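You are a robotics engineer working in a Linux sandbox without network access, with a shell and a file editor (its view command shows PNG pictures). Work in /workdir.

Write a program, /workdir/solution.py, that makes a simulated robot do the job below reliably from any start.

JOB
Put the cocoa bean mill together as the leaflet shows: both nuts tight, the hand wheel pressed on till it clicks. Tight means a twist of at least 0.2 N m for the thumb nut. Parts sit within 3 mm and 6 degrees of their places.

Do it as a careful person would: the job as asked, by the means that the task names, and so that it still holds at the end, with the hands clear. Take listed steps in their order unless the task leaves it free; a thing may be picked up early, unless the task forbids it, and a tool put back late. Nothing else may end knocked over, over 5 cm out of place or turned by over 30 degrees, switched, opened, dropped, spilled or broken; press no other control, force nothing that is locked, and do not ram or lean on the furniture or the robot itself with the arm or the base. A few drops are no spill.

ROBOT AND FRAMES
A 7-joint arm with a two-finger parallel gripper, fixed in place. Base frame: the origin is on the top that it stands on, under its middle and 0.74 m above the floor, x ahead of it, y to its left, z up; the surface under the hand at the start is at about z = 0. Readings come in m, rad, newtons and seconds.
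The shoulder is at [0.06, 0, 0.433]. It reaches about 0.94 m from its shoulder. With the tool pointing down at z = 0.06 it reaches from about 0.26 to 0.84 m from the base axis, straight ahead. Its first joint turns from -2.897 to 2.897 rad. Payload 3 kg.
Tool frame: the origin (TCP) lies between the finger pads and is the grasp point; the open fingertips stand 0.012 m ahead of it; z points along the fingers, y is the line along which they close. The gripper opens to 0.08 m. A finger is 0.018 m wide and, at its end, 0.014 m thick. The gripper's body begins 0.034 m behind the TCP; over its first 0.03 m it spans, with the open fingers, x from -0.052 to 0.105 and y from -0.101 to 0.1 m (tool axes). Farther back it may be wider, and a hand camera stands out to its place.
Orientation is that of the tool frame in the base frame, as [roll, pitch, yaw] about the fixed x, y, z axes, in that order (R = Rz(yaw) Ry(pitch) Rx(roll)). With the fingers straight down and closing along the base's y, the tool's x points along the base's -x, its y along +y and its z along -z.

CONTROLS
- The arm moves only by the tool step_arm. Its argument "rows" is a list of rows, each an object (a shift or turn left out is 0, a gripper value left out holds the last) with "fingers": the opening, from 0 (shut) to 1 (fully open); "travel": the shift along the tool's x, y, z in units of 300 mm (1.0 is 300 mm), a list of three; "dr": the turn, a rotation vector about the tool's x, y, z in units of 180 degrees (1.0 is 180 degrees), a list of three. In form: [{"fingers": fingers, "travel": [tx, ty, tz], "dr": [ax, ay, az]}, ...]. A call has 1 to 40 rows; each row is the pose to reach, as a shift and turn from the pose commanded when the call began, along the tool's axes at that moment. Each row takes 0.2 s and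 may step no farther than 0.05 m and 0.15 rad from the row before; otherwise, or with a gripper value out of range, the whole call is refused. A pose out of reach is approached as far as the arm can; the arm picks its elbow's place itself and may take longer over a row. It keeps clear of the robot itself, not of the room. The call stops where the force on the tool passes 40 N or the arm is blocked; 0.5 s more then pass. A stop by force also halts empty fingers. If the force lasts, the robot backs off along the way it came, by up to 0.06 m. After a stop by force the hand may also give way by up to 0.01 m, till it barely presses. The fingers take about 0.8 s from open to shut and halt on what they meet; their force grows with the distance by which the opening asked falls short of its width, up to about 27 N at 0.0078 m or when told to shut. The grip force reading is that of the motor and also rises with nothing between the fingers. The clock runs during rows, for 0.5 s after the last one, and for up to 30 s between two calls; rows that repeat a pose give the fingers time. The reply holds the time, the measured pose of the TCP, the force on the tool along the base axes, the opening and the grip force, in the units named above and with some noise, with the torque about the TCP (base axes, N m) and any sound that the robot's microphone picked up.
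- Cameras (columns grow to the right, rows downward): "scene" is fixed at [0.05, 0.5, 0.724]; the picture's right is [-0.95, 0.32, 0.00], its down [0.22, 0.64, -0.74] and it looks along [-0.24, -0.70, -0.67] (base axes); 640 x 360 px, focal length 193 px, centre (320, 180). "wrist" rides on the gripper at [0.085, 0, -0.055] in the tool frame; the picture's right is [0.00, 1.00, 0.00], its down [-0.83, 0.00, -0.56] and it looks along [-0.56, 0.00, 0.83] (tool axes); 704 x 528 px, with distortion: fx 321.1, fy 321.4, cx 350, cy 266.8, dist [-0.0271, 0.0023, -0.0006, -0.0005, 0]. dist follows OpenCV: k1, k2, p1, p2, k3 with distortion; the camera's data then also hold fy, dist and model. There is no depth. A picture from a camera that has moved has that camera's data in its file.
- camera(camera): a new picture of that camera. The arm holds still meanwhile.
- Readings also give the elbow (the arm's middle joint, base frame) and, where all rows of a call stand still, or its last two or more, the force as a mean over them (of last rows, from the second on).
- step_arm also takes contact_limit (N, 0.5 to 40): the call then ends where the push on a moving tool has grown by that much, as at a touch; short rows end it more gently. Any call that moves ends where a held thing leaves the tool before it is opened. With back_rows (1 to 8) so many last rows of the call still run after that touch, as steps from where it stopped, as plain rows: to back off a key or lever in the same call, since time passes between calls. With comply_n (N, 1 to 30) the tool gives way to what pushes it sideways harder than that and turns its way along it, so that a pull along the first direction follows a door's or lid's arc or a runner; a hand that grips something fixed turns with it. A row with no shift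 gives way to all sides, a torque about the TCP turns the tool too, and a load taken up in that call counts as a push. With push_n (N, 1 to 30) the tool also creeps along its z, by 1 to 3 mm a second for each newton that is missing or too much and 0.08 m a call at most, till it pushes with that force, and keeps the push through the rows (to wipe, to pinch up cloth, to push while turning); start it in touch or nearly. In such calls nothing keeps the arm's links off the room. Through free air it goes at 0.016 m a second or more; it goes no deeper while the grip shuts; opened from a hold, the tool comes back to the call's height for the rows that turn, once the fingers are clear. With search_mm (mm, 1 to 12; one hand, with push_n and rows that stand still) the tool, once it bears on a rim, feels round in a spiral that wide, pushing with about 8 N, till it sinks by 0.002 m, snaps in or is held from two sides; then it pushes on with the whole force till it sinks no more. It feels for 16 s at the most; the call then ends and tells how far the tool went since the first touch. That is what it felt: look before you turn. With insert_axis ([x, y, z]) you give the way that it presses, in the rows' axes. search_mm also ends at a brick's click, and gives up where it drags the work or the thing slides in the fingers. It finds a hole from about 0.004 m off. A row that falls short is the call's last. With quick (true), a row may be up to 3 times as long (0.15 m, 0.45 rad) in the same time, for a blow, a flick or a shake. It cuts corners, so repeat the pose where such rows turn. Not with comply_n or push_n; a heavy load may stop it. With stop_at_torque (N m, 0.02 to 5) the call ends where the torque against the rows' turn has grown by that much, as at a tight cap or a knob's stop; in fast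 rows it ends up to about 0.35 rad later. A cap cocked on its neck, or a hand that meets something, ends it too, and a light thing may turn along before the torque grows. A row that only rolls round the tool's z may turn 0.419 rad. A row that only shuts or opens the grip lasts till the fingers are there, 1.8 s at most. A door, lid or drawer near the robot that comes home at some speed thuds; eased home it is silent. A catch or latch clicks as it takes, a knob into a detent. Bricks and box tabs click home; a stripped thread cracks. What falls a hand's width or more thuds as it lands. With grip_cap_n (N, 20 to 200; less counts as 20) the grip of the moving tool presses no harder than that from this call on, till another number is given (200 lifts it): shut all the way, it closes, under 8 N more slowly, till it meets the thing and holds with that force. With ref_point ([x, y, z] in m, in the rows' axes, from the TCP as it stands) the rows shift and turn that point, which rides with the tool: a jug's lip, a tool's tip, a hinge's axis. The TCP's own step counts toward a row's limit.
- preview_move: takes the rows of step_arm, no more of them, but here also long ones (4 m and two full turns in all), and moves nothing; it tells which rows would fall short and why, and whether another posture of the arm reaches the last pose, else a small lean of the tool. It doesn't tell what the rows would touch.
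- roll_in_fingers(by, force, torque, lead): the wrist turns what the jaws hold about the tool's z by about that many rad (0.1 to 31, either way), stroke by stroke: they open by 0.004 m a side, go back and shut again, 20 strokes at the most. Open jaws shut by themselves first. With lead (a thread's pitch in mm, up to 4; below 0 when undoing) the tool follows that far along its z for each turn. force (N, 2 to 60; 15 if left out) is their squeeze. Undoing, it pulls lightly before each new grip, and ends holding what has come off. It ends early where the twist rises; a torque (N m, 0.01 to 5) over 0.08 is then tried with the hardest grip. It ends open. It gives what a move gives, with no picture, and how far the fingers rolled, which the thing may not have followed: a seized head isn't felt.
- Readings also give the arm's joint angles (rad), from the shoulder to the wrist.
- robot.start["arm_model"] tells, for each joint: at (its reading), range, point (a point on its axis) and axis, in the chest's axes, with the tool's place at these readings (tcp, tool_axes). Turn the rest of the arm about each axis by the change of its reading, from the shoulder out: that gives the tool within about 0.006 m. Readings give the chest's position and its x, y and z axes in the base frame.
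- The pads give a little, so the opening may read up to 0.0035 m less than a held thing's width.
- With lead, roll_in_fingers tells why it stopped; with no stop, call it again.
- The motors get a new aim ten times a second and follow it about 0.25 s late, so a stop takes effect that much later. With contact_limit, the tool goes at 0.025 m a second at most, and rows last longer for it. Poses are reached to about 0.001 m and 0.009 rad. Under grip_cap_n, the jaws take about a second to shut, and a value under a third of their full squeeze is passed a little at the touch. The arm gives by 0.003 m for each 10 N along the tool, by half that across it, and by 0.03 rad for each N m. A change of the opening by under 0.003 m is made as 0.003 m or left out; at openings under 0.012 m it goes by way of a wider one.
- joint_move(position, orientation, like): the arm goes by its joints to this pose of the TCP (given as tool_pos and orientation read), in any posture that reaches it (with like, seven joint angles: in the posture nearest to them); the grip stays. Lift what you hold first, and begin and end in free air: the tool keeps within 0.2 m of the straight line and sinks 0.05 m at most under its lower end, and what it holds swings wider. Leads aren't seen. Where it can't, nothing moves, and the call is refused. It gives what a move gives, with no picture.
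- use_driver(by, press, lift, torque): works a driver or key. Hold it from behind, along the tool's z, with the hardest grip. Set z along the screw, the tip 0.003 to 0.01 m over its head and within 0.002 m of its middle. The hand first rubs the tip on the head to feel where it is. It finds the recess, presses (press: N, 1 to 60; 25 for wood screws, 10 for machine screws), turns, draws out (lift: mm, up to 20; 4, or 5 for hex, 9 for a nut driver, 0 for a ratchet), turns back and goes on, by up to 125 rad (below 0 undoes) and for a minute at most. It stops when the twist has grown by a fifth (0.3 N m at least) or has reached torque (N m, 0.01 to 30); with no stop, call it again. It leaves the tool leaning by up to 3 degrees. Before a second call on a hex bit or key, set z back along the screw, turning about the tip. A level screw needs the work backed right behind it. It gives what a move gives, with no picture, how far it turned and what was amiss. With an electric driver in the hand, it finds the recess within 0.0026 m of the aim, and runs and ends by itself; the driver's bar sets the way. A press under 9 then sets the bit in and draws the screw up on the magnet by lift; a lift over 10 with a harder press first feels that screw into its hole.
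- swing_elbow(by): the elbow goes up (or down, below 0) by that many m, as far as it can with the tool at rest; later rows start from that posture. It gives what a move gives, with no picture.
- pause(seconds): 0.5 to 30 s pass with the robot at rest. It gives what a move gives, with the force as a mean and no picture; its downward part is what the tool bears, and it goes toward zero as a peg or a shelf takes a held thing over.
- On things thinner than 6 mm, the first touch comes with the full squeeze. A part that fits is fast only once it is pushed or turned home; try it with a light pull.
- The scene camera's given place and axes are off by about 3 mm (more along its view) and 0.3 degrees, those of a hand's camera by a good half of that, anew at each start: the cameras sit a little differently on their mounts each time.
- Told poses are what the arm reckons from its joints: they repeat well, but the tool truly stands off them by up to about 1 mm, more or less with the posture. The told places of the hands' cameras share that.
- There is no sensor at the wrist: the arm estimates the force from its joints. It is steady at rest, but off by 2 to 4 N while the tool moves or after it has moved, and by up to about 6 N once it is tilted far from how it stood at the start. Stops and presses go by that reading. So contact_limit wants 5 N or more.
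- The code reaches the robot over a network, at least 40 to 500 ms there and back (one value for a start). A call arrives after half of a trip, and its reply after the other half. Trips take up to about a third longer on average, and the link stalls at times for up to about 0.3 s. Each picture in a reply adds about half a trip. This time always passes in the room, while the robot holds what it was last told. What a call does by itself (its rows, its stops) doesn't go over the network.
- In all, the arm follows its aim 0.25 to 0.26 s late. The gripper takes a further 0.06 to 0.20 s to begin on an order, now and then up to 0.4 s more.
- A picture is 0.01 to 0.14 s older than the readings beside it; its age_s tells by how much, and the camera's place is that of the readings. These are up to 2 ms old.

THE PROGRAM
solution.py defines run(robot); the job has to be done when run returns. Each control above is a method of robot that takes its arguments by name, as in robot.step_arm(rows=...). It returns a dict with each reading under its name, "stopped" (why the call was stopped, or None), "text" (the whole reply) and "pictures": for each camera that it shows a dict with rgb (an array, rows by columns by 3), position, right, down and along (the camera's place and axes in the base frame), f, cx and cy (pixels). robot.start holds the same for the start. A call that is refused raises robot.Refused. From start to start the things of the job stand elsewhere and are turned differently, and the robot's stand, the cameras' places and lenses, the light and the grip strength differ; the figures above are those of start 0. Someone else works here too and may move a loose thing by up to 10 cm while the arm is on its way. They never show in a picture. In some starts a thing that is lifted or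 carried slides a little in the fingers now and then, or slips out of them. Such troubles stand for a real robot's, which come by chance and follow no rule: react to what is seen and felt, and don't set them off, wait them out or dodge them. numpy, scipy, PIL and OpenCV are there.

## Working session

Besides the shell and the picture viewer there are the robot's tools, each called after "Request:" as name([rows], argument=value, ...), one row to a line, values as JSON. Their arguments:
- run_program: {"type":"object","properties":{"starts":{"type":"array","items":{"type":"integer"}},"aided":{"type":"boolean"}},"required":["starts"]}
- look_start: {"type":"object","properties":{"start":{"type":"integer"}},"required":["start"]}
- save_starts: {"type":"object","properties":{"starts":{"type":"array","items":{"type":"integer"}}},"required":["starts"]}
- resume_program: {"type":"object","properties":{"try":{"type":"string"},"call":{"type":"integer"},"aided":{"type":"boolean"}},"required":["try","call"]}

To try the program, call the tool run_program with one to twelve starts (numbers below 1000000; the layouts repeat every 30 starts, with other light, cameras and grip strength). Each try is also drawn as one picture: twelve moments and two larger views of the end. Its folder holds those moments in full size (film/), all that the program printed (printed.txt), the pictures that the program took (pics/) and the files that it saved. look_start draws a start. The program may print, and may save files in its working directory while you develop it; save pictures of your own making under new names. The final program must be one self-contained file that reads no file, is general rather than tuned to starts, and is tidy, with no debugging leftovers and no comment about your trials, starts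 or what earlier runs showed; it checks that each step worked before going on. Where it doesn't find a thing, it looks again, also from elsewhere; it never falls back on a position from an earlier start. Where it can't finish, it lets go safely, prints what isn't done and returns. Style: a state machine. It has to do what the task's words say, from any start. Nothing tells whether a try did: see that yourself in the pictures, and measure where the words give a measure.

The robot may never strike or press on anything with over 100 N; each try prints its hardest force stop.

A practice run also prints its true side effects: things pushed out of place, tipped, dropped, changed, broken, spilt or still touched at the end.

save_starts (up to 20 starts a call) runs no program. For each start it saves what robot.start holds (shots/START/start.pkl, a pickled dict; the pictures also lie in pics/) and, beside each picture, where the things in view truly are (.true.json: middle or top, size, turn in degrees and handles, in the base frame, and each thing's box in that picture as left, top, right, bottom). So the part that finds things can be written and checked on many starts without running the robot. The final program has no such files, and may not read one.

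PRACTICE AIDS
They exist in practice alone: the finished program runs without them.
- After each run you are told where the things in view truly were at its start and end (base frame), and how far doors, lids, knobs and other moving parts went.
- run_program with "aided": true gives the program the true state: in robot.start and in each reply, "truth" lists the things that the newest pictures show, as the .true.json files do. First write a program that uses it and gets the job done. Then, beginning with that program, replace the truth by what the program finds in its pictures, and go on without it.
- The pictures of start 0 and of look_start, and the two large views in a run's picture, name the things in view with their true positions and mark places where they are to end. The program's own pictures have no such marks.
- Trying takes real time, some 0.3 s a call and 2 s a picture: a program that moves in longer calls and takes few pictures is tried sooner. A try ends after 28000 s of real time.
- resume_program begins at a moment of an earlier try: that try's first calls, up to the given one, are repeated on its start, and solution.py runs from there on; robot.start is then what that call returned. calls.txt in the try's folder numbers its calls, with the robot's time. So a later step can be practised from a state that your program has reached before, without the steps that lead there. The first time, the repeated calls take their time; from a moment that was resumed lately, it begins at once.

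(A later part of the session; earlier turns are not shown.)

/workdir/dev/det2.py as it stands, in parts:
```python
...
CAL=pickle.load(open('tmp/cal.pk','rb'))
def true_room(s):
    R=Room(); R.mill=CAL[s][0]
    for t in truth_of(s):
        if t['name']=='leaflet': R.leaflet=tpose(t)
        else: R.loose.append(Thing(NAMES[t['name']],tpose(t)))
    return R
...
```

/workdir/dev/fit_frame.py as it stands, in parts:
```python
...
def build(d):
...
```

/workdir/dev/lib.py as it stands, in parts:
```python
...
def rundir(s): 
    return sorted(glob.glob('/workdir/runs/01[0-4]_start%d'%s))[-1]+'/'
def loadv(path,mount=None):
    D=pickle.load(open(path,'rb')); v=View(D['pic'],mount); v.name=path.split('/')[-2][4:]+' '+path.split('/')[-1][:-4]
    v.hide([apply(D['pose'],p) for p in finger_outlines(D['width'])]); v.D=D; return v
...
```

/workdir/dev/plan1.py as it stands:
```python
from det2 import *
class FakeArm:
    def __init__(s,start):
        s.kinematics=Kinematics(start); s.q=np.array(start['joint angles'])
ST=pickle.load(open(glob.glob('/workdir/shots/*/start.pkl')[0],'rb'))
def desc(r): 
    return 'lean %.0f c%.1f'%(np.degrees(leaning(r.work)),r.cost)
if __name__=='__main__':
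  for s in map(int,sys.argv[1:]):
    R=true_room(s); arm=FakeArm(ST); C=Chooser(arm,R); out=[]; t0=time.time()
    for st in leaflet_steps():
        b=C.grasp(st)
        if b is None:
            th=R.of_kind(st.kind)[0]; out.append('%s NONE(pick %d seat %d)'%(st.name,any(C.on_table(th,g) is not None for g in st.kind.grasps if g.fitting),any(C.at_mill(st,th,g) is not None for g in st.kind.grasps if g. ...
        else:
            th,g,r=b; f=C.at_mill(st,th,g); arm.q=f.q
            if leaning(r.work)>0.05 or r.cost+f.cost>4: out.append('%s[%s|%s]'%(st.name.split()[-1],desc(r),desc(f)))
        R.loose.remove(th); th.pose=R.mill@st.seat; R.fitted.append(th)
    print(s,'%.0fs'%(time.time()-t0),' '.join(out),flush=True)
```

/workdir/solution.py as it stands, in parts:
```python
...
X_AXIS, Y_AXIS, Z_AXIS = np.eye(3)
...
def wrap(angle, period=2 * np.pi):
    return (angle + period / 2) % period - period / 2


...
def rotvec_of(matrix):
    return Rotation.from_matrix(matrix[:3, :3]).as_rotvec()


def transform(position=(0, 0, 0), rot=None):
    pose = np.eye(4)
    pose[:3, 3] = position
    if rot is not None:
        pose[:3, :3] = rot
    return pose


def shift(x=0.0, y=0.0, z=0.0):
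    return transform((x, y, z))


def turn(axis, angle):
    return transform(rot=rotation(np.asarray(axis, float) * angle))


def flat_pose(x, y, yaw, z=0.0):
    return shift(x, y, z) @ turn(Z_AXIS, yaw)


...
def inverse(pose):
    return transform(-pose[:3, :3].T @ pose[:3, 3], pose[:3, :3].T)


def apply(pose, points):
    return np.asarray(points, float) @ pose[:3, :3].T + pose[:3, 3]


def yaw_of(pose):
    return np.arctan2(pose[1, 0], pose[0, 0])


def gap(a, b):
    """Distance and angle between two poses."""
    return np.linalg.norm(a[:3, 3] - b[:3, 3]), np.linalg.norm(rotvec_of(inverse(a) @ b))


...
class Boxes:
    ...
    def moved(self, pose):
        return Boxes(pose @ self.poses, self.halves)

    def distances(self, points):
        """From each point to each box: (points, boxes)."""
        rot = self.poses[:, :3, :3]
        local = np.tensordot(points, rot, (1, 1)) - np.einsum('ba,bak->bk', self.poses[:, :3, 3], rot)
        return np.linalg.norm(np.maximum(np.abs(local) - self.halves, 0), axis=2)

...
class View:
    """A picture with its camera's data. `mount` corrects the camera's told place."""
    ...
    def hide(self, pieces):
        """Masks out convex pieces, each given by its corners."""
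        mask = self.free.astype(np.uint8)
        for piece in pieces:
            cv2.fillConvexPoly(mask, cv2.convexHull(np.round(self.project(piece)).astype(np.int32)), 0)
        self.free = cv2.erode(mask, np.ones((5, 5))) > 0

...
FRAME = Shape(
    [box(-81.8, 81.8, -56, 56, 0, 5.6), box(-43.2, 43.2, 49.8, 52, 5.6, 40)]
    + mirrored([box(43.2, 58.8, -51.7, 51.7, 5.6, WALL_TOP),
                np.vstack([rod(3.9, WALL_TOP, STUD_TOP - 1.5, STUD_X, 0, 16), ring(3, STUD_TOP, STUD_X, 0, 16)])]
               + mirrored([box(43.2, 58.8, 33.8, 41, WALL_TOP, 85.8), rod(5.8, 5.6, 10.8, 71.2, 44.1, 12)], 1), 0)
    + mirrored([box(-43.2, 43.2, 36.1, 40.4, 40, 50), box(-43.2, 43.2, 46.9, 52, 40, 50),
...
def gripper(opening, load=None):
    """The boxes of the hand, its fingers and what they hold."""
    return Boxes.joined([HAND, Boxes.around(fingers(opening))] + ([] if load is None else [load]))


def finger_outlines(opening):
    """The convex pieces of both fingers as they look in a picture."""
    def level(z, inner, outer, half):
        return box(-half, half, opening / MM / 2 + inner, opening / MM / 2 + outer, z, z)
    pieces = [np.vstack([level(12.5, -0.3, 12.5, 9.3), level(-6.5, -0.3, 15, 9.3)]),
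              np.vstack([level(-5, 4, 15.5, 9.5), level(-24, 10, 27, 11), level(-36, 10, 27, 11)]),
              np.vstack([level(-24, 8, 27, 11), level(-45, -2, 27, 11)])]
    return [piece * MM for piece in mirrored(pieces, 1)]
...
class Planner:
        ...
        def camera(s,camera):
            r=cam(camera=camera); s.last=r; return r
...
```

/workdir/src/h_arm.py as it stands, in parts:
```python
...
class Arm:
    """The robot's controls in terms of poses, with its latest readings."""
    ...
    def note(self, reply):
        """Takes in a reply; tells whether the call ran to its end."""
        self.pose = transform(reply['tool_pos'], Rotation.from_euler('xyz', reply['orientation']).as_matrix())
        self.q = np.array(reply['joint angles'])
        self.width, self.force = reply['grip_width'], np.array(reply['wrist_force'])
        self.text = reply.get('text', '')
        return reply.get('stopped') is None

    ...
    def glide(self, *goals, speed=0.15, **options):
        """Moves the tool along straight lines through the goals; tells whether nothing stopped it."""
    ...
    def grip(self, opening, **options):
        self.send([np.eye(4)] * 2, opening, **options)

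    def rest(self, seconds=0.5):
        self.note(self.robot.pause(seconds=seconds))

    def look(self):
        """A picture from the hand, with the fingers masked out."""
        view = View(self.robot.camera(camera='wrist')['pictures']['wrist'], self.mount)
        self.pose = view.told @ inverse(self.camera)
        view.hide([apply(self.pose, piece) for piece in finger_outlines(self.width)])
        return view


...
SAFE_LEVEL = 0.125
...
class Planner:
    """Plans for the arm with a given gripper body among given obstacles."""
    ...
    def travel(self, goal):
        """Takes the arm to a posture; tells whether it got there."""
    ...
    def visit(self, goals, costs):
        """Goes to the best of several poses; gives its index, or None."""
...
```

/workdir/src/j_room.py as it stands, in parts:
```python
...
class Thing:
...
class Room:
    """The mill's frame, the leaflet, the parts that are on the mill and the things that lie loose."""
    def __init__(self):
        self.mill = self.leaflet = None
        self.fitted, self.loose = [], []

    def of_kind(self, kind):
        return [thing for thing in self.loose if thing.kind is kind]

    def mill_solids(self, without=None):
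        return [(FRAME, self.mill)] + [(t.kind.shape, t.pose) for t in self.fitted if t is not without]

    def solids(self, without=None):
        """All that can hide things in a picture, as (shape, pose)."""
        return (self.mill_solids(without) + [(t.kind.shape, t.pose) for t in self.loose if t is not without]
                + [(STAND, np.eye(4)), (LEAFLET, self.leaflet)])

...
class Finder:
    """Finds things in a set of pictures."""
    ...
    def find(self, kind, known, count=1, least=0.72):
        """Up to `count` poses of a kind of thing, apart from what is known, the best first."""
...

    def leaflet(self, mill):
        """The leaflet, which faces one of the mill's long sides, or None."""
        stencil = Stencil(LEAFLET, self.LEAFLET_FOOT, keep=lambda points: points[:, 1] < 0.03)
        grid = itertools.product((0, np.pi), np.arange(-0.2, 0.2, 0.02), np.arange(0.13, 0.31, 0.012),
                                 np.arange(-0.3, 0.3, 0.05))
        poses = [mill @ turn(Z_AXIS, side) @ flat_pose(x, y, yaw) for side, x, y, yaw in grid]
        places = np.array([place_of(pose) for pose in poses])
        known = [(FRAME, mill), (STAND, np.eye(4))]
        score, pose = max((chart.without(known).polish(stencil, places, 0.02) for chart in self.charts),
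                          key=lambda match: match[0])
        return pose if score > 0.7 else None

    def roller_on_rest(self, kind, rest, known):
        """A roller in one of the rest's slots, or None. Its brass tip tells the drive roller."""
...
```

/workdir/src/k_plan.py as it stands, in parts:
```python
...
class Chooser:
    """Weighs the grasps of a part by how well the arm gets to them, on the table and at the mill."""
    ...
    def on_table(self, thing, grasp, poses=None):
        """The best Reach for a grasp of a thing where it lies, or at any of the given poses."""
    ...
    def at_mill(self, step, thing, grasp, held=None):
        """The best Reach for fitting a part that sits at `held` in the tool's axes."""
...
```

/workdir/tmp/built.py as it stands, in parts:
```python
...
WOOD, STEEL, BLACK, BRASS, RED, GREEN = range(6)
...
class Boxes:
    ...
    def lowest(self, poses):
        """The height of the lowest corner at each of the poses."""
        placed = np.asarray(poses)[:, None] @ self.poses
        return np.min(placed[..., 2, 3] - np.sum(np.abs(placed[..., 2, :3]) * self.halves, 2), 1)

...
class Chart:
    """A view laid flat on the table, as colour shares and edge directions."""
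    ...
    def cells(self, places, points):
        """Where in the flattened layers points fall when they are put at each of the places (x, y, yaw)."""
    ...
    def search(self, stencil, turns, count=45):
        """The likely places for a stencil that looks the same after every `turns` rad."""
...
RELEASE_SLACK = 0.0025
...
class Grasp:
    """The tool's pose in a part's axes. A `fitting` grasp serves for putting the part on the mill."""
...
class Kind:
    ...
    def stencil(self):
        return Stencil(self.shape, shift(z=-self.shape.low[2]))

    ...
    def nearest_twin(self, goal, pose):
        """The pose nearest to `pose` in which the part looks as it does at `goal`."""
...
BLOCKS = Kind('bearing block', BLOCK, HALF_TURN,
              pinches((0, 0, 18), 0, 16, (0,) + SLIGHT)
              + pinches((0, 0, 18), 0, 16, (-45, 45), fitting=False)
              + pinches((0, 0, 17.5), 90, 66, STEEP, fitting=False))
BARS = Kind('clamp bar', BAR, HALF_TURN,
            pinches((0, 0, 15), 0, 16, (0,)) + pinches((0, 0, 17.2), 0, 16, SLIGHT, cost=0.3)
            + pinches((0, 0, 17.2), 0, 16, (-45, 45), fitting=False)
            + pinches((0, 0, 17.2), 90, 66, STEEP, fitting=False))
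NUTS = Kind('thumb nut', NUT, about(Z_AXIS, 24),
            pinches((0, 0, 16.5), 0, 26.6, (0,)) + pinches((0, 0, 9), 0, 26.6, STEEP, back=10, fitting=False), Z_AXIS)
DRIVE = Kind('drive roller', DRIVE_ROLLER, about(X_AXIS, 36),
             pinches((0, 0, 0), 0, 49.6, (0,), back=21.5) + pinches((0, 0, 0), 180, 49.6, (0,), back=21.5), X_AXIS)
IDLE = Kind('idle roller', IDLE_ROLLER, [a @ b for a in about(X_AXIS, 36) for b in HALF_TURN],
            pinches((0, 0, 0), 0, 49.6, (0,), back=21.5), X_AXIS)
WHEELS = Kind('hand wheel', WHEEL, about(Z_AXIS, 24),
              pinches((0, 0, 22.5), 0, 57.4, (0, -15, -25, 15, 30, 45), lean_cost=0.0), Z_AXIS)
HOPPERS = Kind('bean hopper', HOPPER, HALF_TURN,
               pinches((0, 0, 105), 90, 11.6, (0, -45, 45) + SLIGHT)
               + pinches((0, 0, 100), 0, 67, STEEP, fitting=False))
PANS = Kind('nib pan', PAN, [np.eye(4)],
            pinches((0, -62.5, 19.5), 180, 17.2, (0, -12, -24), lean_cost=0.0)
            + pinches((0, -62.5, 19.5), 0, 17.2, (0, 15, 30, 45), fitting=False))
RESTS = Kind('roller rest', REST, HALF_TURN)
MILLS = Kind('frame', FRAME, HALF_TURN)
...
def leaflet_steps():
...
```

```bash
cd /workdir && python3 - <<'EOF'
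p='src/k_plan.py'; s=open(p).read()
s=s.rstrip()+'''

    def free_spots(self, thing, count=3):
        """Places on bare table, at an easy reach and well away from all else."""
        spots = self.room.bare
        tall = self.room.obstacles(without=thing, level=-1.0)
        room = tall.distances(spots + 0.06 * Z_AXIS).min(1)
        cost = (25 * np.maximum(0, 0.14 - room) + 30 * (np.linalg.norm(spots, axis=1) - 0.52) ** 2
                + np.linalg.norm(spots - thing.pose[:3, 3], axis=1))
        cost[tall.distances(spots).min(1) < thing.kind.stencil.radius + 0.015] = np.inf
        for _ in range(count):
            if np.isfinite(cost.min()):
                spot = spots[cost.argmin()]
                cost[np.linalg.norm(spots - spot, axis=1) < 0.07] = np.inf
                yield spot

    def parking(self, step, thing, grasp, held=None):
        """The best Reach for setting a part down where a fitting grasp gets at it, or None."""
        fitting = [(g, self.at_mill(step, thing, g)) for g in step.kind.grasps if g.fitting]
        fitting = [(g.cost + reach.cost, i, g) for i, (g, reach) in enumerate(fitting) if reach is not None]
        if not fitting:
            return None
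        for spot in self.free_spots(thing):
            best = None
            for yaw in np.arange(0, max(thing.kind.turns, 0.1), np.pi / 6):
                pose = (flat_pose(spot[0], spot[1], yaw) @ thing.kind.stencil.lie)[None]
                down, again = self.on_table(thing, grasp, pose), self.on_table(thing, min(fitting)[2], pose)
                if down is not None and again is not None:
                    down.cost += again.cost
                    best = down if best is None or down.cost < best.cost else best
            if best is not None:
                return best
        return None

    def detour(self, step):
        """The best (thing, grasp, reach) for taking a step's part to a better place, or None."""
        options = [(thing, grasp, self.on_table(thing, grasp))
                   for thing in self.room.of_kind(step.kind) for grasp in step.kind.grasps]
        options = sorted((o for o in options if o[2] is not None), key=lambda o: o[1].cost + o[2].cost)
        return next((o for o in options[:4] if self.parking(step, o[0], o[1]) is not None), None)


'''
open(p,'w').write(s)

p='src/j_room.py'; s=open(p).read()
s=s.replace('''        self.fitted, self.loose = [], []
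''','''        self.fitted, self.loose = [], []
        self.bare = np.zeros((0, 3))
''')
s=s.replace('''    def leaflet(self, mill):''','''    def bare_table(self, mill):
        """Points round the mill at which the pictures show nothing but wood."""
        points = apply(mill, list(itertools.product(np.arange(-0.5, 0.51, 0.02), np.arange(-0.3, 0.15, 0.02), [0])))
        wood = [cv2.blur(chart.layers[..., WOOD], (41, 41)).take(chart.cells(np.zeros((1, 3)), points)[0] // 8)
                for chart in self.charts]
        return points[np.max(wood, 0) > 0.88]

    def leaflet(self, mill):''')
open(p,'w').write(s)
EOF
cat > src/m_job.py <<'EOF'
# --------------------------------------------------------------------------
# The job, as a state machine: each state does its part and returns the next
# --------------------------------------------------------------------------

class Job:
    MOST_TRIES = 8
    GAZE = turn(X_AXIS, 0.25)
    IN_FINGERS = (0.003, 0.0004, 0.003, 0.01, 0.08, 0.01)

    def __init__(self, robot):
        self.arm, self.room, self.steps = Arm(robot), Room(), leaflet_steps()
        self.chooser = Chooser(self.arm, self.room)
        self.first_view = self.arm.view_of(robot.start)
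        self.thing = self.grasp = self.reach = self.held = None
        self.to_mill = False
        self.trouble = ''

    def run(self):
        state = self.find_mill
        while state is not None:
            state = state()

    @property
    def step(self):
        return self.steps[0]

    def failed(self, trouble, state):
        """Counts a failure against the present step; goes on with `state` while tries are left."""
        self.trouble = trouble
        self.step.tries += 1
        return state if self.step.tries < self.MOST_TRIES else self.give_up

    # ---- moving and looking ----

    def planner(self):
        """For ways above all that stands on the table."""
        load = None if self.held is None else self.thing.kind.shape.boxes.moved(self.held)
        obstacles = self.room.obstacles(None if self.held is None else self.thing, SAFE_LEVEL - 0.025)
        return Planner(self.arm, gripper(self.arm.width, load), obstacles)

    def rise(self):
        """Straight up, till the hand and its load are above all that stands on the table."""
        height = SAFE_LEVEL - self.planner().body.lowest([self.arm.pose])[0]
        return height < 0.002 or self.arm.glide(shift(z=height) @ self.arm.pose)

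    def look_down(self, target, distance):
        """A picture of a point from about straight above, or None."""
        yaw = yaw_of(self.room.mill)
        leans = [(0.0, 0.0)] + list(itertools.product((0.25, 0.5), np.arange(8) * np.pi / 4))
        options = list(itertools.product(leans, np.arange(12) * np.pi / 6))
        goals = [shift(*target) @ turn((np.cos(side), np.sin(side), 0), tilt) @ turn(Z_AXIS, yaw + roll)
                 @ shift(z=distance) @ turn(X_AXIS, np.pi) @ inverse(self.arm.camera @ self.GAZE)
                 for (tilt, side), roll in options]
        costs = np.array([3 * tilt + 1.5 * abs(np.sin(roll)) for (tilt, _), roll in options])
        return None if self.planner().visit(goals, costs) is None else self.arm.look()

    def see_mill(self, view):
        """Ties the mill's place to the arm's present posture."""
        others = [(t.kind.shape, t.pose) for t in self.room.fitted + self.room.loose]
        fit = fit_shape(FRAME, self.room.mill, [view], (0.001, 0.001, 0.0006, 0.002, 0.002, 0.003), (5, 3, 2, 1.5), others)
        if fit.score > 0.3:
            for thing in self.room.fitted:
                thing.pose = fit.pose @ inverse(self.room.mill) @ thing.pose
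            self.room.mill = fit.pose

    def see_held(self, view):
        """Measures how the part sits in the fingers; tells whether it is there."""
        tool = self.arm.pose
        fit = fit_shape(self.thing.kind.shape, tool @ self.held, [view], self.IN_FINGERS, (14, 9, 5, 3, 2, 1.5), axes=tool)
        if fit.score > 0.3:
            self.held, self.thing.pose = inverse(tool) @ fit.pose, fit.pose
        return fit.score > 0.3

    def see_thing(self, view):
        """Brings the place of the thing to be taken up to date; tells whether it is in the picture."""
        thing = self.thing
        others = self.room.solids(without=thing)
        fit = fit_shape(thing.kind.shape, thing.pose, [view], (0.004, 0.004, 0, 0, 0, 0.05), (8, 5, 3, 2, 1.5), others)
        if fit.score > 0.35:
            thing.pose = fit.pose
        return fit.score > 0.35

    def is_holding(self):
        return abs(self.arm.width + 0.001 - self.grasp.width) < 0.004

    # ---- getting to know the table ----

    def find_mill(self):
        """Looks for the frame in the first picture and then all round, and makes sure of it from above."""
        home = shift(z=max(0.0, 0.36 - self.arm.pose[2, 3])) @ self.arm.pose
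        for yaw in (None, 0.5, -0.5, 1.0, 0.0, 0.25, -0.25, 0.75, -0.75):
            if yaw is not None and self.planner().visit([home @ turn(Z_AXIS, yaw * np.pi)], np.zeros(1)) is None:
                continue
            guesses = Finder([self.first_view if yaw is None else self.arm.look()]).find(MILLS, [], least=0.58)
            if guesses:
                self.room.mill = guesses[0]
                view = self.look_down(guesses[0][:3, 3], 0.5)
                found = [] if view is None else Finder([view]).find(MILLS, [])
                if found:
                    self.room.mill, self.first_view = found[0], view
                    return self.find_leaflet
        self.trouble = 'the frame was not found'
        return self.give_up

    def find_leaflet(self):
        room = self.room
        for y in (None, 0.15, -0.15):
            view = self.first_view if y is None else self.look_down(apply(room.mill, (0, y, 0)), 0.55)
            room.leaflet = None if view is None else Finder([view]).leaflet(room.mill)
            if room.leaflet is not None:
                if apply(inverse(room.mill), room.leaflet[:3, 3])[1] < 0:
                    room.mill = room.mill @ turn(Z_AXIS, np.pi)
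                return self.calibrate
        self.trouble = 'the leaflet was not found'
        return self.give_up

    def calibrate(self):
        """Learns the camera's place on the hand, and the frame's on the table, from pictures all round the frame."""
        arm, room, views = self.arm, self.room, [self.first_view]
        for yaw in np.radians([45, 135, 225, 315]):
            goals = [room.mill @ turn(Z_AXIS, yaw + aside) @ shift(out, 0, height) @ turn(X_AXIS, np.pi)
                     for aside in (0, -0.4, 0.4) for out, height in ((0.06, 0.16), (0.02, 0.16), (0.04, 0.21))]
            if self.planner().visit(goals, 0.3 * np.arange(len(goals))) is not None:
                arm.rest()
                views.append(arm.look())
        fit = fit_shape(FRAME, room.mill, views, (0.01, 0.01, 0, 0, 0, 0.05), (14, 10, 7, 5, 3, 2, 2, 1.5, 1.5),
                        mount=arm.mount)
        if len(views) < 3 or fit.score < 0.35:
            room.leaflet = None
            return self.failed('the frame could not be measured', self.find_mill)
        room.mill, arm.mount = fit.pose, fit.mount
        return self.survey

    def survey(self):
        """Finds all loose things afresh, in pictures from high above."""
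        room = self.room
        self.rise()
        sway = 0.05 * (self.step.tries % 3) * np.array([1, -1, 0])
        views = [self.look_down(apply(room.mill, (x, -0.04, 0) + sway), 0.48) for x in (-0.3, 0, 0.3)]
        finder = Finder([view for view in views if view is not None])
        room.loose, room.bare = [], finder.bare_table(room.mill)
        for kind in (RESTS, DRIVE, IDLE, HOPPERS, PANS, WHEELS, BLOCKS, BARS, NUTS):
            count = 1 if kind is RESTS else sum(step.kind is kind for step in self.steps)
            poses = []
            if count and kind in (DRIVE, IDLE) and room.of_kind(RESTS):
                rollers = [(t.kind.shape, t.pose) for t in room.of_kind(DRIVE)]
                poses = [finder.roller_on_rest(kind, room.of_kind(RESTS)[0].pose, rollers)]
                poses = [pose for pose in poses if pose is not None]
            if count and not poses:
                poses = finder.find(kind, room.solids(), count)
            room.loose += [Thing(kind, pose) for pose in poses]
        return self.choose

    # ---- taking a part ----

    def choose(self):
        if not self.steps:
            return self.finish
        if not self.room.of_kind(self.step.kind):
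            return self.failed('the part was not found', self.survey)
        choice = self.chooser.grasp(self.step)
        self.to_mill = choice is not None
        choice = choice or self.chooser.detour(self.step)
        if choice is None:
            return self.failed('the hand cannot get at the part', self.survey)
        self.thing, self.grasp, self.reach = choice
        return self.approach

    def approach(self):
        """Goes above the part and then close to it, looking each time where it is now."""
        arm, thing = self.arm, self.thing
        arm.grip(self.grasp.opening)
        if not self.planner().travel(self.reach.q):
            return self.failed('there is no way to the part', self.survey)
        planned = thing.pose
        for near in (False, True):
            if near and not arm.glide(thing.pose @ inverse(planned) @ self.reach.ready):
                return self.failed('something is in the way', self.survey)
            arm.rest()
            if not self.see_thing(arm.look()):
                return self.failed('the part is not where it was', self.survey)
        self.reach.work = thing.pose @ inverse(planned) @ self.reach.work
        return self.pick

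    def pick(self):
        arm, work = self.arm, self.reach.work
        arm.glide(shift(z=0.018) @ work, speed=0.05)
        if not arm.glide(work, speed=0.025, contact_limit=8) and gap(arm.pose, work)[0] > 0.002:
            return self.failed('the fingers met something', self.survey)
        arm.grip(0.0)
        if not self.is_holding():
            arm.grip(self.grasp.opening)
            return self.failed('the fingers missed the part', self.survey)
        self.held = inverse(work) @ self.thing.pose
        self.held = inverse(arm.pose) @ self.thing.pose
        self.held[1, 3] = inverse(self.grasp.pose)[1, 3]
        arm.glide(shift(z=0.02) @ arm.pose, speed=0.05)
        self.rise()
        if not self.is_holding() or not self.see_held(arm.look()):
            return self.lost
        return self.carry if self.to_mill else self.set_down

    def lost(self):
        self.held = None
        self.arm.grip(self.grasp.opening)
        return self.failed('the part slipped from the fingers', self.survey)

    def set_down(self):
        """Stands the part where it can be taken as the mill needs it."""
        arm = self.arm
        grasp = Grasp(inverse(self.held), self.grasp.width, RELEASE_SLACK, 0, False)
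        reach = self.chooser.parking(self.step, self.thing, grasp)
        if reach is None or not self.planner().travel(reach.q):
            self.trouble = 'there is no place to set the part down'
            return self.give_up
        arm.glide(shift(z=0.012) @ reach.work)
        arm.glide(shift(z=-0.003) @ reach.work, speed=0.025, contact_limit=5)
        self.thing.pose = reach.work @ self.held
        self.held = None
        arm.grip(self.grasp.opening)
        self.rise()
        return self.choose

    # ---- putting it on the mill ----

    def carry(self):
        self.reach = self.chooser.at_mill(self.step, self.thing, self.grasp, self.held)
        if self.reach is None:
            return self.failed('the part sits badly in the fingers', self.set_down)
        if not self.planner().travel(self.reach.q) or not self.arm.glide(self.reach.ready):
            return self.failed('there is no way to the mill', self.set_down) if self.is_holding() else self.lost
        return self.fit

    def aim(self):
        """The tool's pose that has the part on its seat."""
        part = self.arm.pose @ self.held
        return self.step.kind.nearest_twin(self.room.mill @ self.step.seat, part) @ inverse(self.held)

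    def fit(self):
        arm, step = self.arm, self.step
        way = self.room.mill[:3, :3] @ step.way
        for out in (0.012, 0.003):
            arm.glide(shift(*((step.entry + out) * way)) @ self.aim(), speed=0.04)
            arm.rest()
            view = arm.look()
            if not self.is_holding() or not self.see_held(view):
                return self.lost
            self.see_mill(view)
        goal = self.aim()
        arm.glide(shift(*((step.entry + 0.001) * way)) @ goal, shift(*((step.short - 0.0015) * way)) @ goal,
                  speed=0.025, contact_limit=10)
        return getattr(self, step.securing)

    def release(self):
        self.thing.pose, self.held = self.arm.pose @ self.held, None
        self.arm.grip(self.grasp.width + 2 * RELEASE_SLACK)
        self.room.loose.remove(self.thing)
        self.room.fitted.append(self.thing)
        self.arm.glide(shift(z=0.035) @ self.arm.pose, speed=0.06)
        self.rise()
        return self.check

    def tighten(self):
        for _ in range(4):
            self.arm.note(self.arm.robot.roll_in_fingers(by=20, force=20, torque=0.4, lead=1.25))
            if 'twist' in self.arm.text:
                break
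        return self.release

    def press(self):
        return None

    def push_home(self):
        return None

    def check(self):
        view = self.arm.look()
        fit = fit_shape(self.thing.kind.shape, self.thing.pose, [view], (0.002, 0.002, 0.003, 0.03, 0.03, 0.03),
                        (8, 5, 3, 2, 1.5), self.room.mill_solids(without=self.thing))
        self.thing.pose = fit.pose
        self.steps.pop(0)
        return self.choose

    # ---- the end ----

    def finish(self):
        print('The mill is put together.')

    def give_up(self):
        print('Not done: %s (%s).' % (', '.join(step.name for step in self.steps), self.trouble))


def run(robot):
    Job(robot).run()
EOF
python3 - <<'EOF'
p='/workdir/src/h_arm.py'; s=open(p).read()
a=s.index("    def look(self):"); b=s.index("# ---",a)
s=s[:a]+'''    def view_of(self, reply):
        """The reply's picture from the hand, with the fingers masked out."""
        view = View(reply['pictures']['wrist'], self.mount)
        self.pose = view.told @ inverse(self.camera)
        view.hide([apply(self.pose, piece) for piece in finger_outlines(self.width)])
        return view

    def look(self):
        return self.view_of(self.robot.camera(camera='wrist'))


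'''+s[b:]
open(p,'w').write(s)
EOF
cat > dev/wrap.py <<'EOF'


# ======================= development wrapper =======================
import pickle, time, traceback
np.set_printoptions(suppress=True, precision=1, linewidth=200)
DEV = dict(n=0, calls=0, job=None, pic=None, truth=None, clock=0)
OPTS = globals().get('OPTS', {})
def rel(T):
    job = DEV['job']; M = job.room.mill if job.room.mill is not None else np.eye(4)
    P = inverse(M) @ T
    return '%s' % (P[:3, 3] * 1000)
class Spy:
    def __init__(s, robot): s.r = robot; s.Refused = robot.Refused; s.start = robot.start
    def __getattr__(s, k):
        f = getattr(s.r, k)
        def g(**kw):
            DEV['calls'] += 1
            try: r = f(**kw)
            except s.Refused as e:
                print('   REFUSED', k, str(e)[:200]); raise
            if k == 'camera':
                DEV['n'] += 1; DEV['pic'] = dict(r['pictures']['wrist']); DEV['truth'] = r.get('truth')
                job = DEV['job']
                pickle.dump(dict(pic=DEV['pic'], truth=DEV['truth'], width=job.arm.width, mount=job.arm.mount, camera=job.arm.camera, mill=job.room.mill, held=job.held, q=job.arm.q,
                                 loose=[(t.kind.name, t.pose) for t in job.room.loose], fitted=[(t.kind.name, t.pose) for t in job.room.fitted], leaflet=job.room.leaflet,
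                                 thing=None if job.thing is None else (job.thing.kind.name, job.thing.pose)), open('p%03d.pkl' % DEV['n'], 'wb'))
            else:
                DEV['clock'] = r['clock']
                T = transform(r['tool_pos'])
                extra = {a: b for a, b in kw.items() if a not in ('rows', 'position', 'orientation', 'like', 'seconds')}
                txt = ' | '.join(l for l in r['text'].split('\n') if not l.startswith(('clock', 'tool_pos', 'orientation', 'wrist_force', 'moment', 'grip_', 'joint angles', 'elbow', 'chest')) and l.strip())
                if extra or r.get('stopped') or OPTS.get('verbose') or 'sound' in txt or 'reach' in txt:
                    print('   #%d %s %s -> %s F%s w%.1f %s' % (DEV['calls'], k, extra, rel(T), np.array(r['wrist_force']), r['grip_width'] * 1000, txt[:400]))
            return r
        return g
_fit_shape = fit_shape
def fit_shape(shape, pose, views, *a, **kw):
    fit = _fit_shape(shape, pose, views, *a, **kw)
    who = traceback.extract_stack(limit=2)[0].name
    if who not in ('find', 'roller_on_rest', '<listcomp>'):
        d = inverse(kw['axes']) if kw.get('axes') is not None else inverse(DEV['job'].room.mill)
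        a_, b_ = d @ pose, d @ fit.pose
        print('   p%03d %s score %.2f n %d at %s moved %s rot %s' % (DEV['n'], who, fit.score, fit.samples, b_[:3, 3] * 1000, (b_[:3, 3] - a_[:3, 3]) * 1000, np.degrees(rotvec_of(b_ @ inverse(a_)))))
    return fit
def run(robot):
    job = DEV['job'] = Job(Spy(robot))
    state = job.find_mill; t0 = time.time()
    while state is not None:
        print('[%s] %s t=%.0f #%d real %.0f %s' % (state.__name__, job.steps[0].name if job.steps else '', DEV['clock'], DEV['calls'], time.time() - t0, job.trouble), flush=True)
        job.trouble = job.trouble if state.__name__ == 'give_up' else ''
        if OPTS.get('until') and job.steps and job.steps[0].name == OPTS['until']: break
        state = state()
EOF
cat > build.sh <<'EOF'
#!/bin/bash
# usage: build.sh "{'until':'...'}"   |  build.sh final
cd /workdir
if [ "$1" = final ]; then cat src/*.py > solution.py; else (cat src/*.py; echo; echo "OPTS = ${1:-dict()}"; cat dev/wrap.py) > solution.py; fi
python3 -c "import ast;ast.parse(open('solution.py').read())"
EOF
chmod +x build.sh; ./build.sh "dict(verbose=1)"; export OMP_NUM_THREADS=1 OPENBLAS_NUM_THREADS=1; cat > dev/t2.py <<'EOF'
from plan1 import *
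for s in range(30):
    f='/workdir/shots/%d/start.pkl'%s
    if not os.path.exists(f): continue
    st=pickle.load(open(f,'rb')); 
    class Rb: start=st
    arm=Arm(Rb); v=arm.view_of(st); c=Chart(v); m=sorted(c.search(MILLS.stencil,np.pi),key=lambda m:-m[0])[:2]
    P=Finder([v]).find(MILLS,[],least=0.58)
    print(s,[(round(float(a),2),int(gap(p,CAL[s][0])[0]*1000)) for a,p in m],[int(gap(p,CAL[s][0])[0]*1000) for p in P],end=' | ')
R=true_room(27); R.bare=Finder([loadv(f,CAL[27][1]) for f in sorted(glob.glob(rundir(27)+'s?.pkl'))]).bare_table(R.mill); print(len(R.bare))
t0=time.time(); C=Chooser(FakeArm(ST),R); b=C.detour(leaflet_steps()[0]); print(b, time.time()-t0)
EOF
python3 dev/t2.py
```

```text
0 [(0.72, 3), (0.45, 57)] [2] | 1 [(0.83, 1), (0.4, 47)] [2] | 2 [(0.59, 2), (0.38, 54)] [2] | 3 [(0.78, 3), (0.37, 60)] [4] | 4 [(0.84, 1)] [1] | 5 [(0.85, 2), (0.46, 87)] [1] | 6 [(0.75, 1), (0.43, 61)] [0] | 7 [(0.61, 1), (0.4, 69)] [1] | 8 [(0.73, 1)] [2] | 9 [(0.84, 2), (0.46, 84)] [2] | 10 [] [] | 11 [(0.83, 1), (0.49, 42)] [0] | 12 [(0.83, 3), (0.39, 58)] [2] | 13 [(0.81, 0), (0.4, 93)] [0] | 14 [(0.74, 1), (0.4, 60)] [0] | 15 [(0.76, 2), (0.43, 83)] [2] | 16 [(0.75, 1), (0.4, 89)] [2] | 17 [(0.76, 2), (0.39, 88)] [3] | 18 [(0.75, 4), (0.42, 56)] [3] | 19 [(0.78, 4), (0.42, 59)] [3] | 20 [(0.82, 1), (0.39, 60)] [1] | 21 [(0.79, 1), (0.36, 72)] [1] | 22 [(0.79, 0), (0.46, 88)] [1] | 23 [(0.42, 63)] [] | 24 [(0.72, 1), (0.46, 60)] [2] | 25 [(0.77, 0)] [1] | 26 [(0.77, 3), (0.38, 82)] [3] | 27 [(0.82, 2), (0.47, 86)] [1] | 28 [(0.71, 4), (0.46, 58)] [3] | 29 [(0.71, 2), (0.37, 64)] [2] | 664
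(<lib.Thing object at 0x7fec6f4dea50>, <lib.Grasp object at 0x7fec5b9842f0>, <lib.Reach object at 0x7fec5b984ad0>) 1.4466919898986816
```

Request:
run_program(starts=[12], aided=true)

```text
start 12: the program ran to its end; ended at 261 s after 202 calls; force stops 0; side effects: none; picture: runs/014_start12/film.png
truly, at the start (base frame, m): brass bearing block middle [0.355, 0.172, 0.009], turned 102.0 degrees; clamp bar middle [0.382, 0.344, 0.006], turned 4.0 degrees; brass bearing block middle [0.33, 0.3, 0.009], turned -141.0 degrees; clamp bar middle [0.633, 0.205, 0.006], turned 5.0 degrees; drive roller middle [0.308, -0.021, 0.027], turned -23.0 degrees; idle roller middle [0.244, -0.003, 0.027], turned -23.0 degrees; bean hopper middle [0.718, 0.57, 0.054], turned -152.0 degrees; nib pan middle [0.528, 0.522, 0.015], turned 12.0 degrees; thumb nut middle [0.691, 0.139, 0.008], turned -69.0 degrees; thumb nut middle [0.755, 0.301, 0.008], turned -37.0 degrees; hand wheel middle [0.679, 0.393, 0.015], turned 172.0 degrees; leaflet middle [0.202, 0.478, 0.133], turned 42.0 degrees
truly, at the end (base frame, m): brass bearing block middle [0.504, 0.318, 0.071], turned 45.0 degrees; clamp bar middle [0.382, 0.344, 0.006], turned 4.0 degrees; brass bearing block middle [0.431, 0.246, 0.071], turned -135.0 degrees; clamp bar middle [0.432, 0.246, 0.086], turned 45.0 degrees; drive roller middle [0.488, 0.276, 0.075], turned -45.0 degrees; idle roller middle [0.455, 0.296, 0.075], turned -45.0 degrees; bean hopper middle [0.718, 0.57, 0.054], turned -152.0 degrees; nib pan middle [0.528, 0.522, 0.015], turned 12.0 degrees; thumb nut middle [0.691, 0.139, 0.008], turned -69.0 degrees; thumb nut middle [0.755, 0.301, 0.008], turned -37.0 degrees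; hand wheel middle [0.679, 0.393, 0.015], turned 172.0 degrees

   #161 joint_move {} -> [-250.5 -152.5  401.4] F[-1.  -1.  -0.6] w21.3 
   #163 joint_move {} -> [  50.2 -152.1  400.5] F[-0.8 -1.3  0.1] w21.3 
   #165 joint_move {} -> [278.7 -80.9 399.7] F[ 0.  -0.9 -0.7] w21.3 
[choose] right clamp bar t=191 #166 real 188 
[survey] right clamp bar t=191 #166 real 188 the hand cannot get at the part
   #167 joint_move {} -> [-200.8 -202.1  401.1] F[-0.5 -1.9 -0.7] w21.3 
   #169 joint_move {} -> [ 100.  -201.6  400.6] F[-0.2 -1.8  0.1] w21.3 
   #171 joint_move {} -> [299.7 -79.7 388.3] F[-0.4 -2.2 -1. ] w21.3 
[choose] right clamp bar t=204 #172 real 200 
[survey] right clamp bar t=204 #172 real 200 the hand cannot get at the part
   #173 joint_move {} -> [-300.5 -102.2  400.9] F[ 0.7 -0.7  0.4] w21.3 
   #175 joint_move {} -> [  -0.8 -102.8  400.5] F[-0.4 -0.2 -1.6] w21.3 
   #177 joint_move {} -> [227.8 -31.9 398.9] F[ 0.  -0.8  1.2] w21.3 
[choose] right clamp bar t=215 #178 real 211 
[survey] right clamp bar t=215 #178 real 211 the hand cannot get at the part
   #179 joint_move {} -> [-250.5 -152.2  400.7] F[ 0.1 -0.7  0.1] w21.3 
   #181 joint_move {} -> [  49.7 -152.1  400.6] F[-0.2  0.6  0. ] w21.3 
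   #183 joint_move {} -> [278.6 -81.6 399.5] F[ 0.   0.4 -0.3] w21.3 
[choose] right clamp bar t=226 #184 real 222 
[survey] right clamp bar t=226 #184 real 222 the hand cannot get at the part
   #185 joint_move {} -> [-200.5 -202.3  400.7] F[-0.9 -0.6  0.8] w21.3 
   #187 joint_move {} -> [ 100.5 -202.7  400.4] F[-0.6  0.2 -0.1] w21.3 
   #189 joint_move {} -> [300.4 -80.6 388.3] F[ 1.4 -1.7 -0.4] w21.3 
[choose] right clamp bar t=239 #190 real 234 
[survey] right clamp bar t=239 #190 real 234 the hand cannot get at the part
   #191 joint_move {} -> [-300.2 -102.1  400.4] F[0.1 0.3 0.1] w21.3 
   #193 joint_move {} -> [  -0.1 -101.8  400.6] F[ 0.2 -0.8  0.9] w21.3 
   #195 joint_move {} -> [228.3 -31.3 398.8] F[ 0.  -1.8 -1.4] w21.3 
[choose] right clamp bar t=250 #196 real 245 
[survey] right clamp bar t=250 #196 real 245 the hand cannot get at the part
   #197 joint_move {} -> [-250.4 -152.3  401.3] F[ 1.  -1.1 -0.3] w21.3 
   #199 joint_move {} -> [  50.1 -152.2  401.1] F[-1.5 -0.8 -0.1] w21.3 
   #201 joint_move {} -> [278.7 -81.4 399.2] F[ 0.4 -0.4  0.2] w21.3 
[choose] right clamp bar t=260 #202 real 255 
[give_up] right clamp bar t=260 #202 real 255 the hand cannot get at the part
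Not done: right clamp bar, left thumb nut, right thumb nut, hand wheel, bean hopper, nib pan (the hand cannot get at the part).
```

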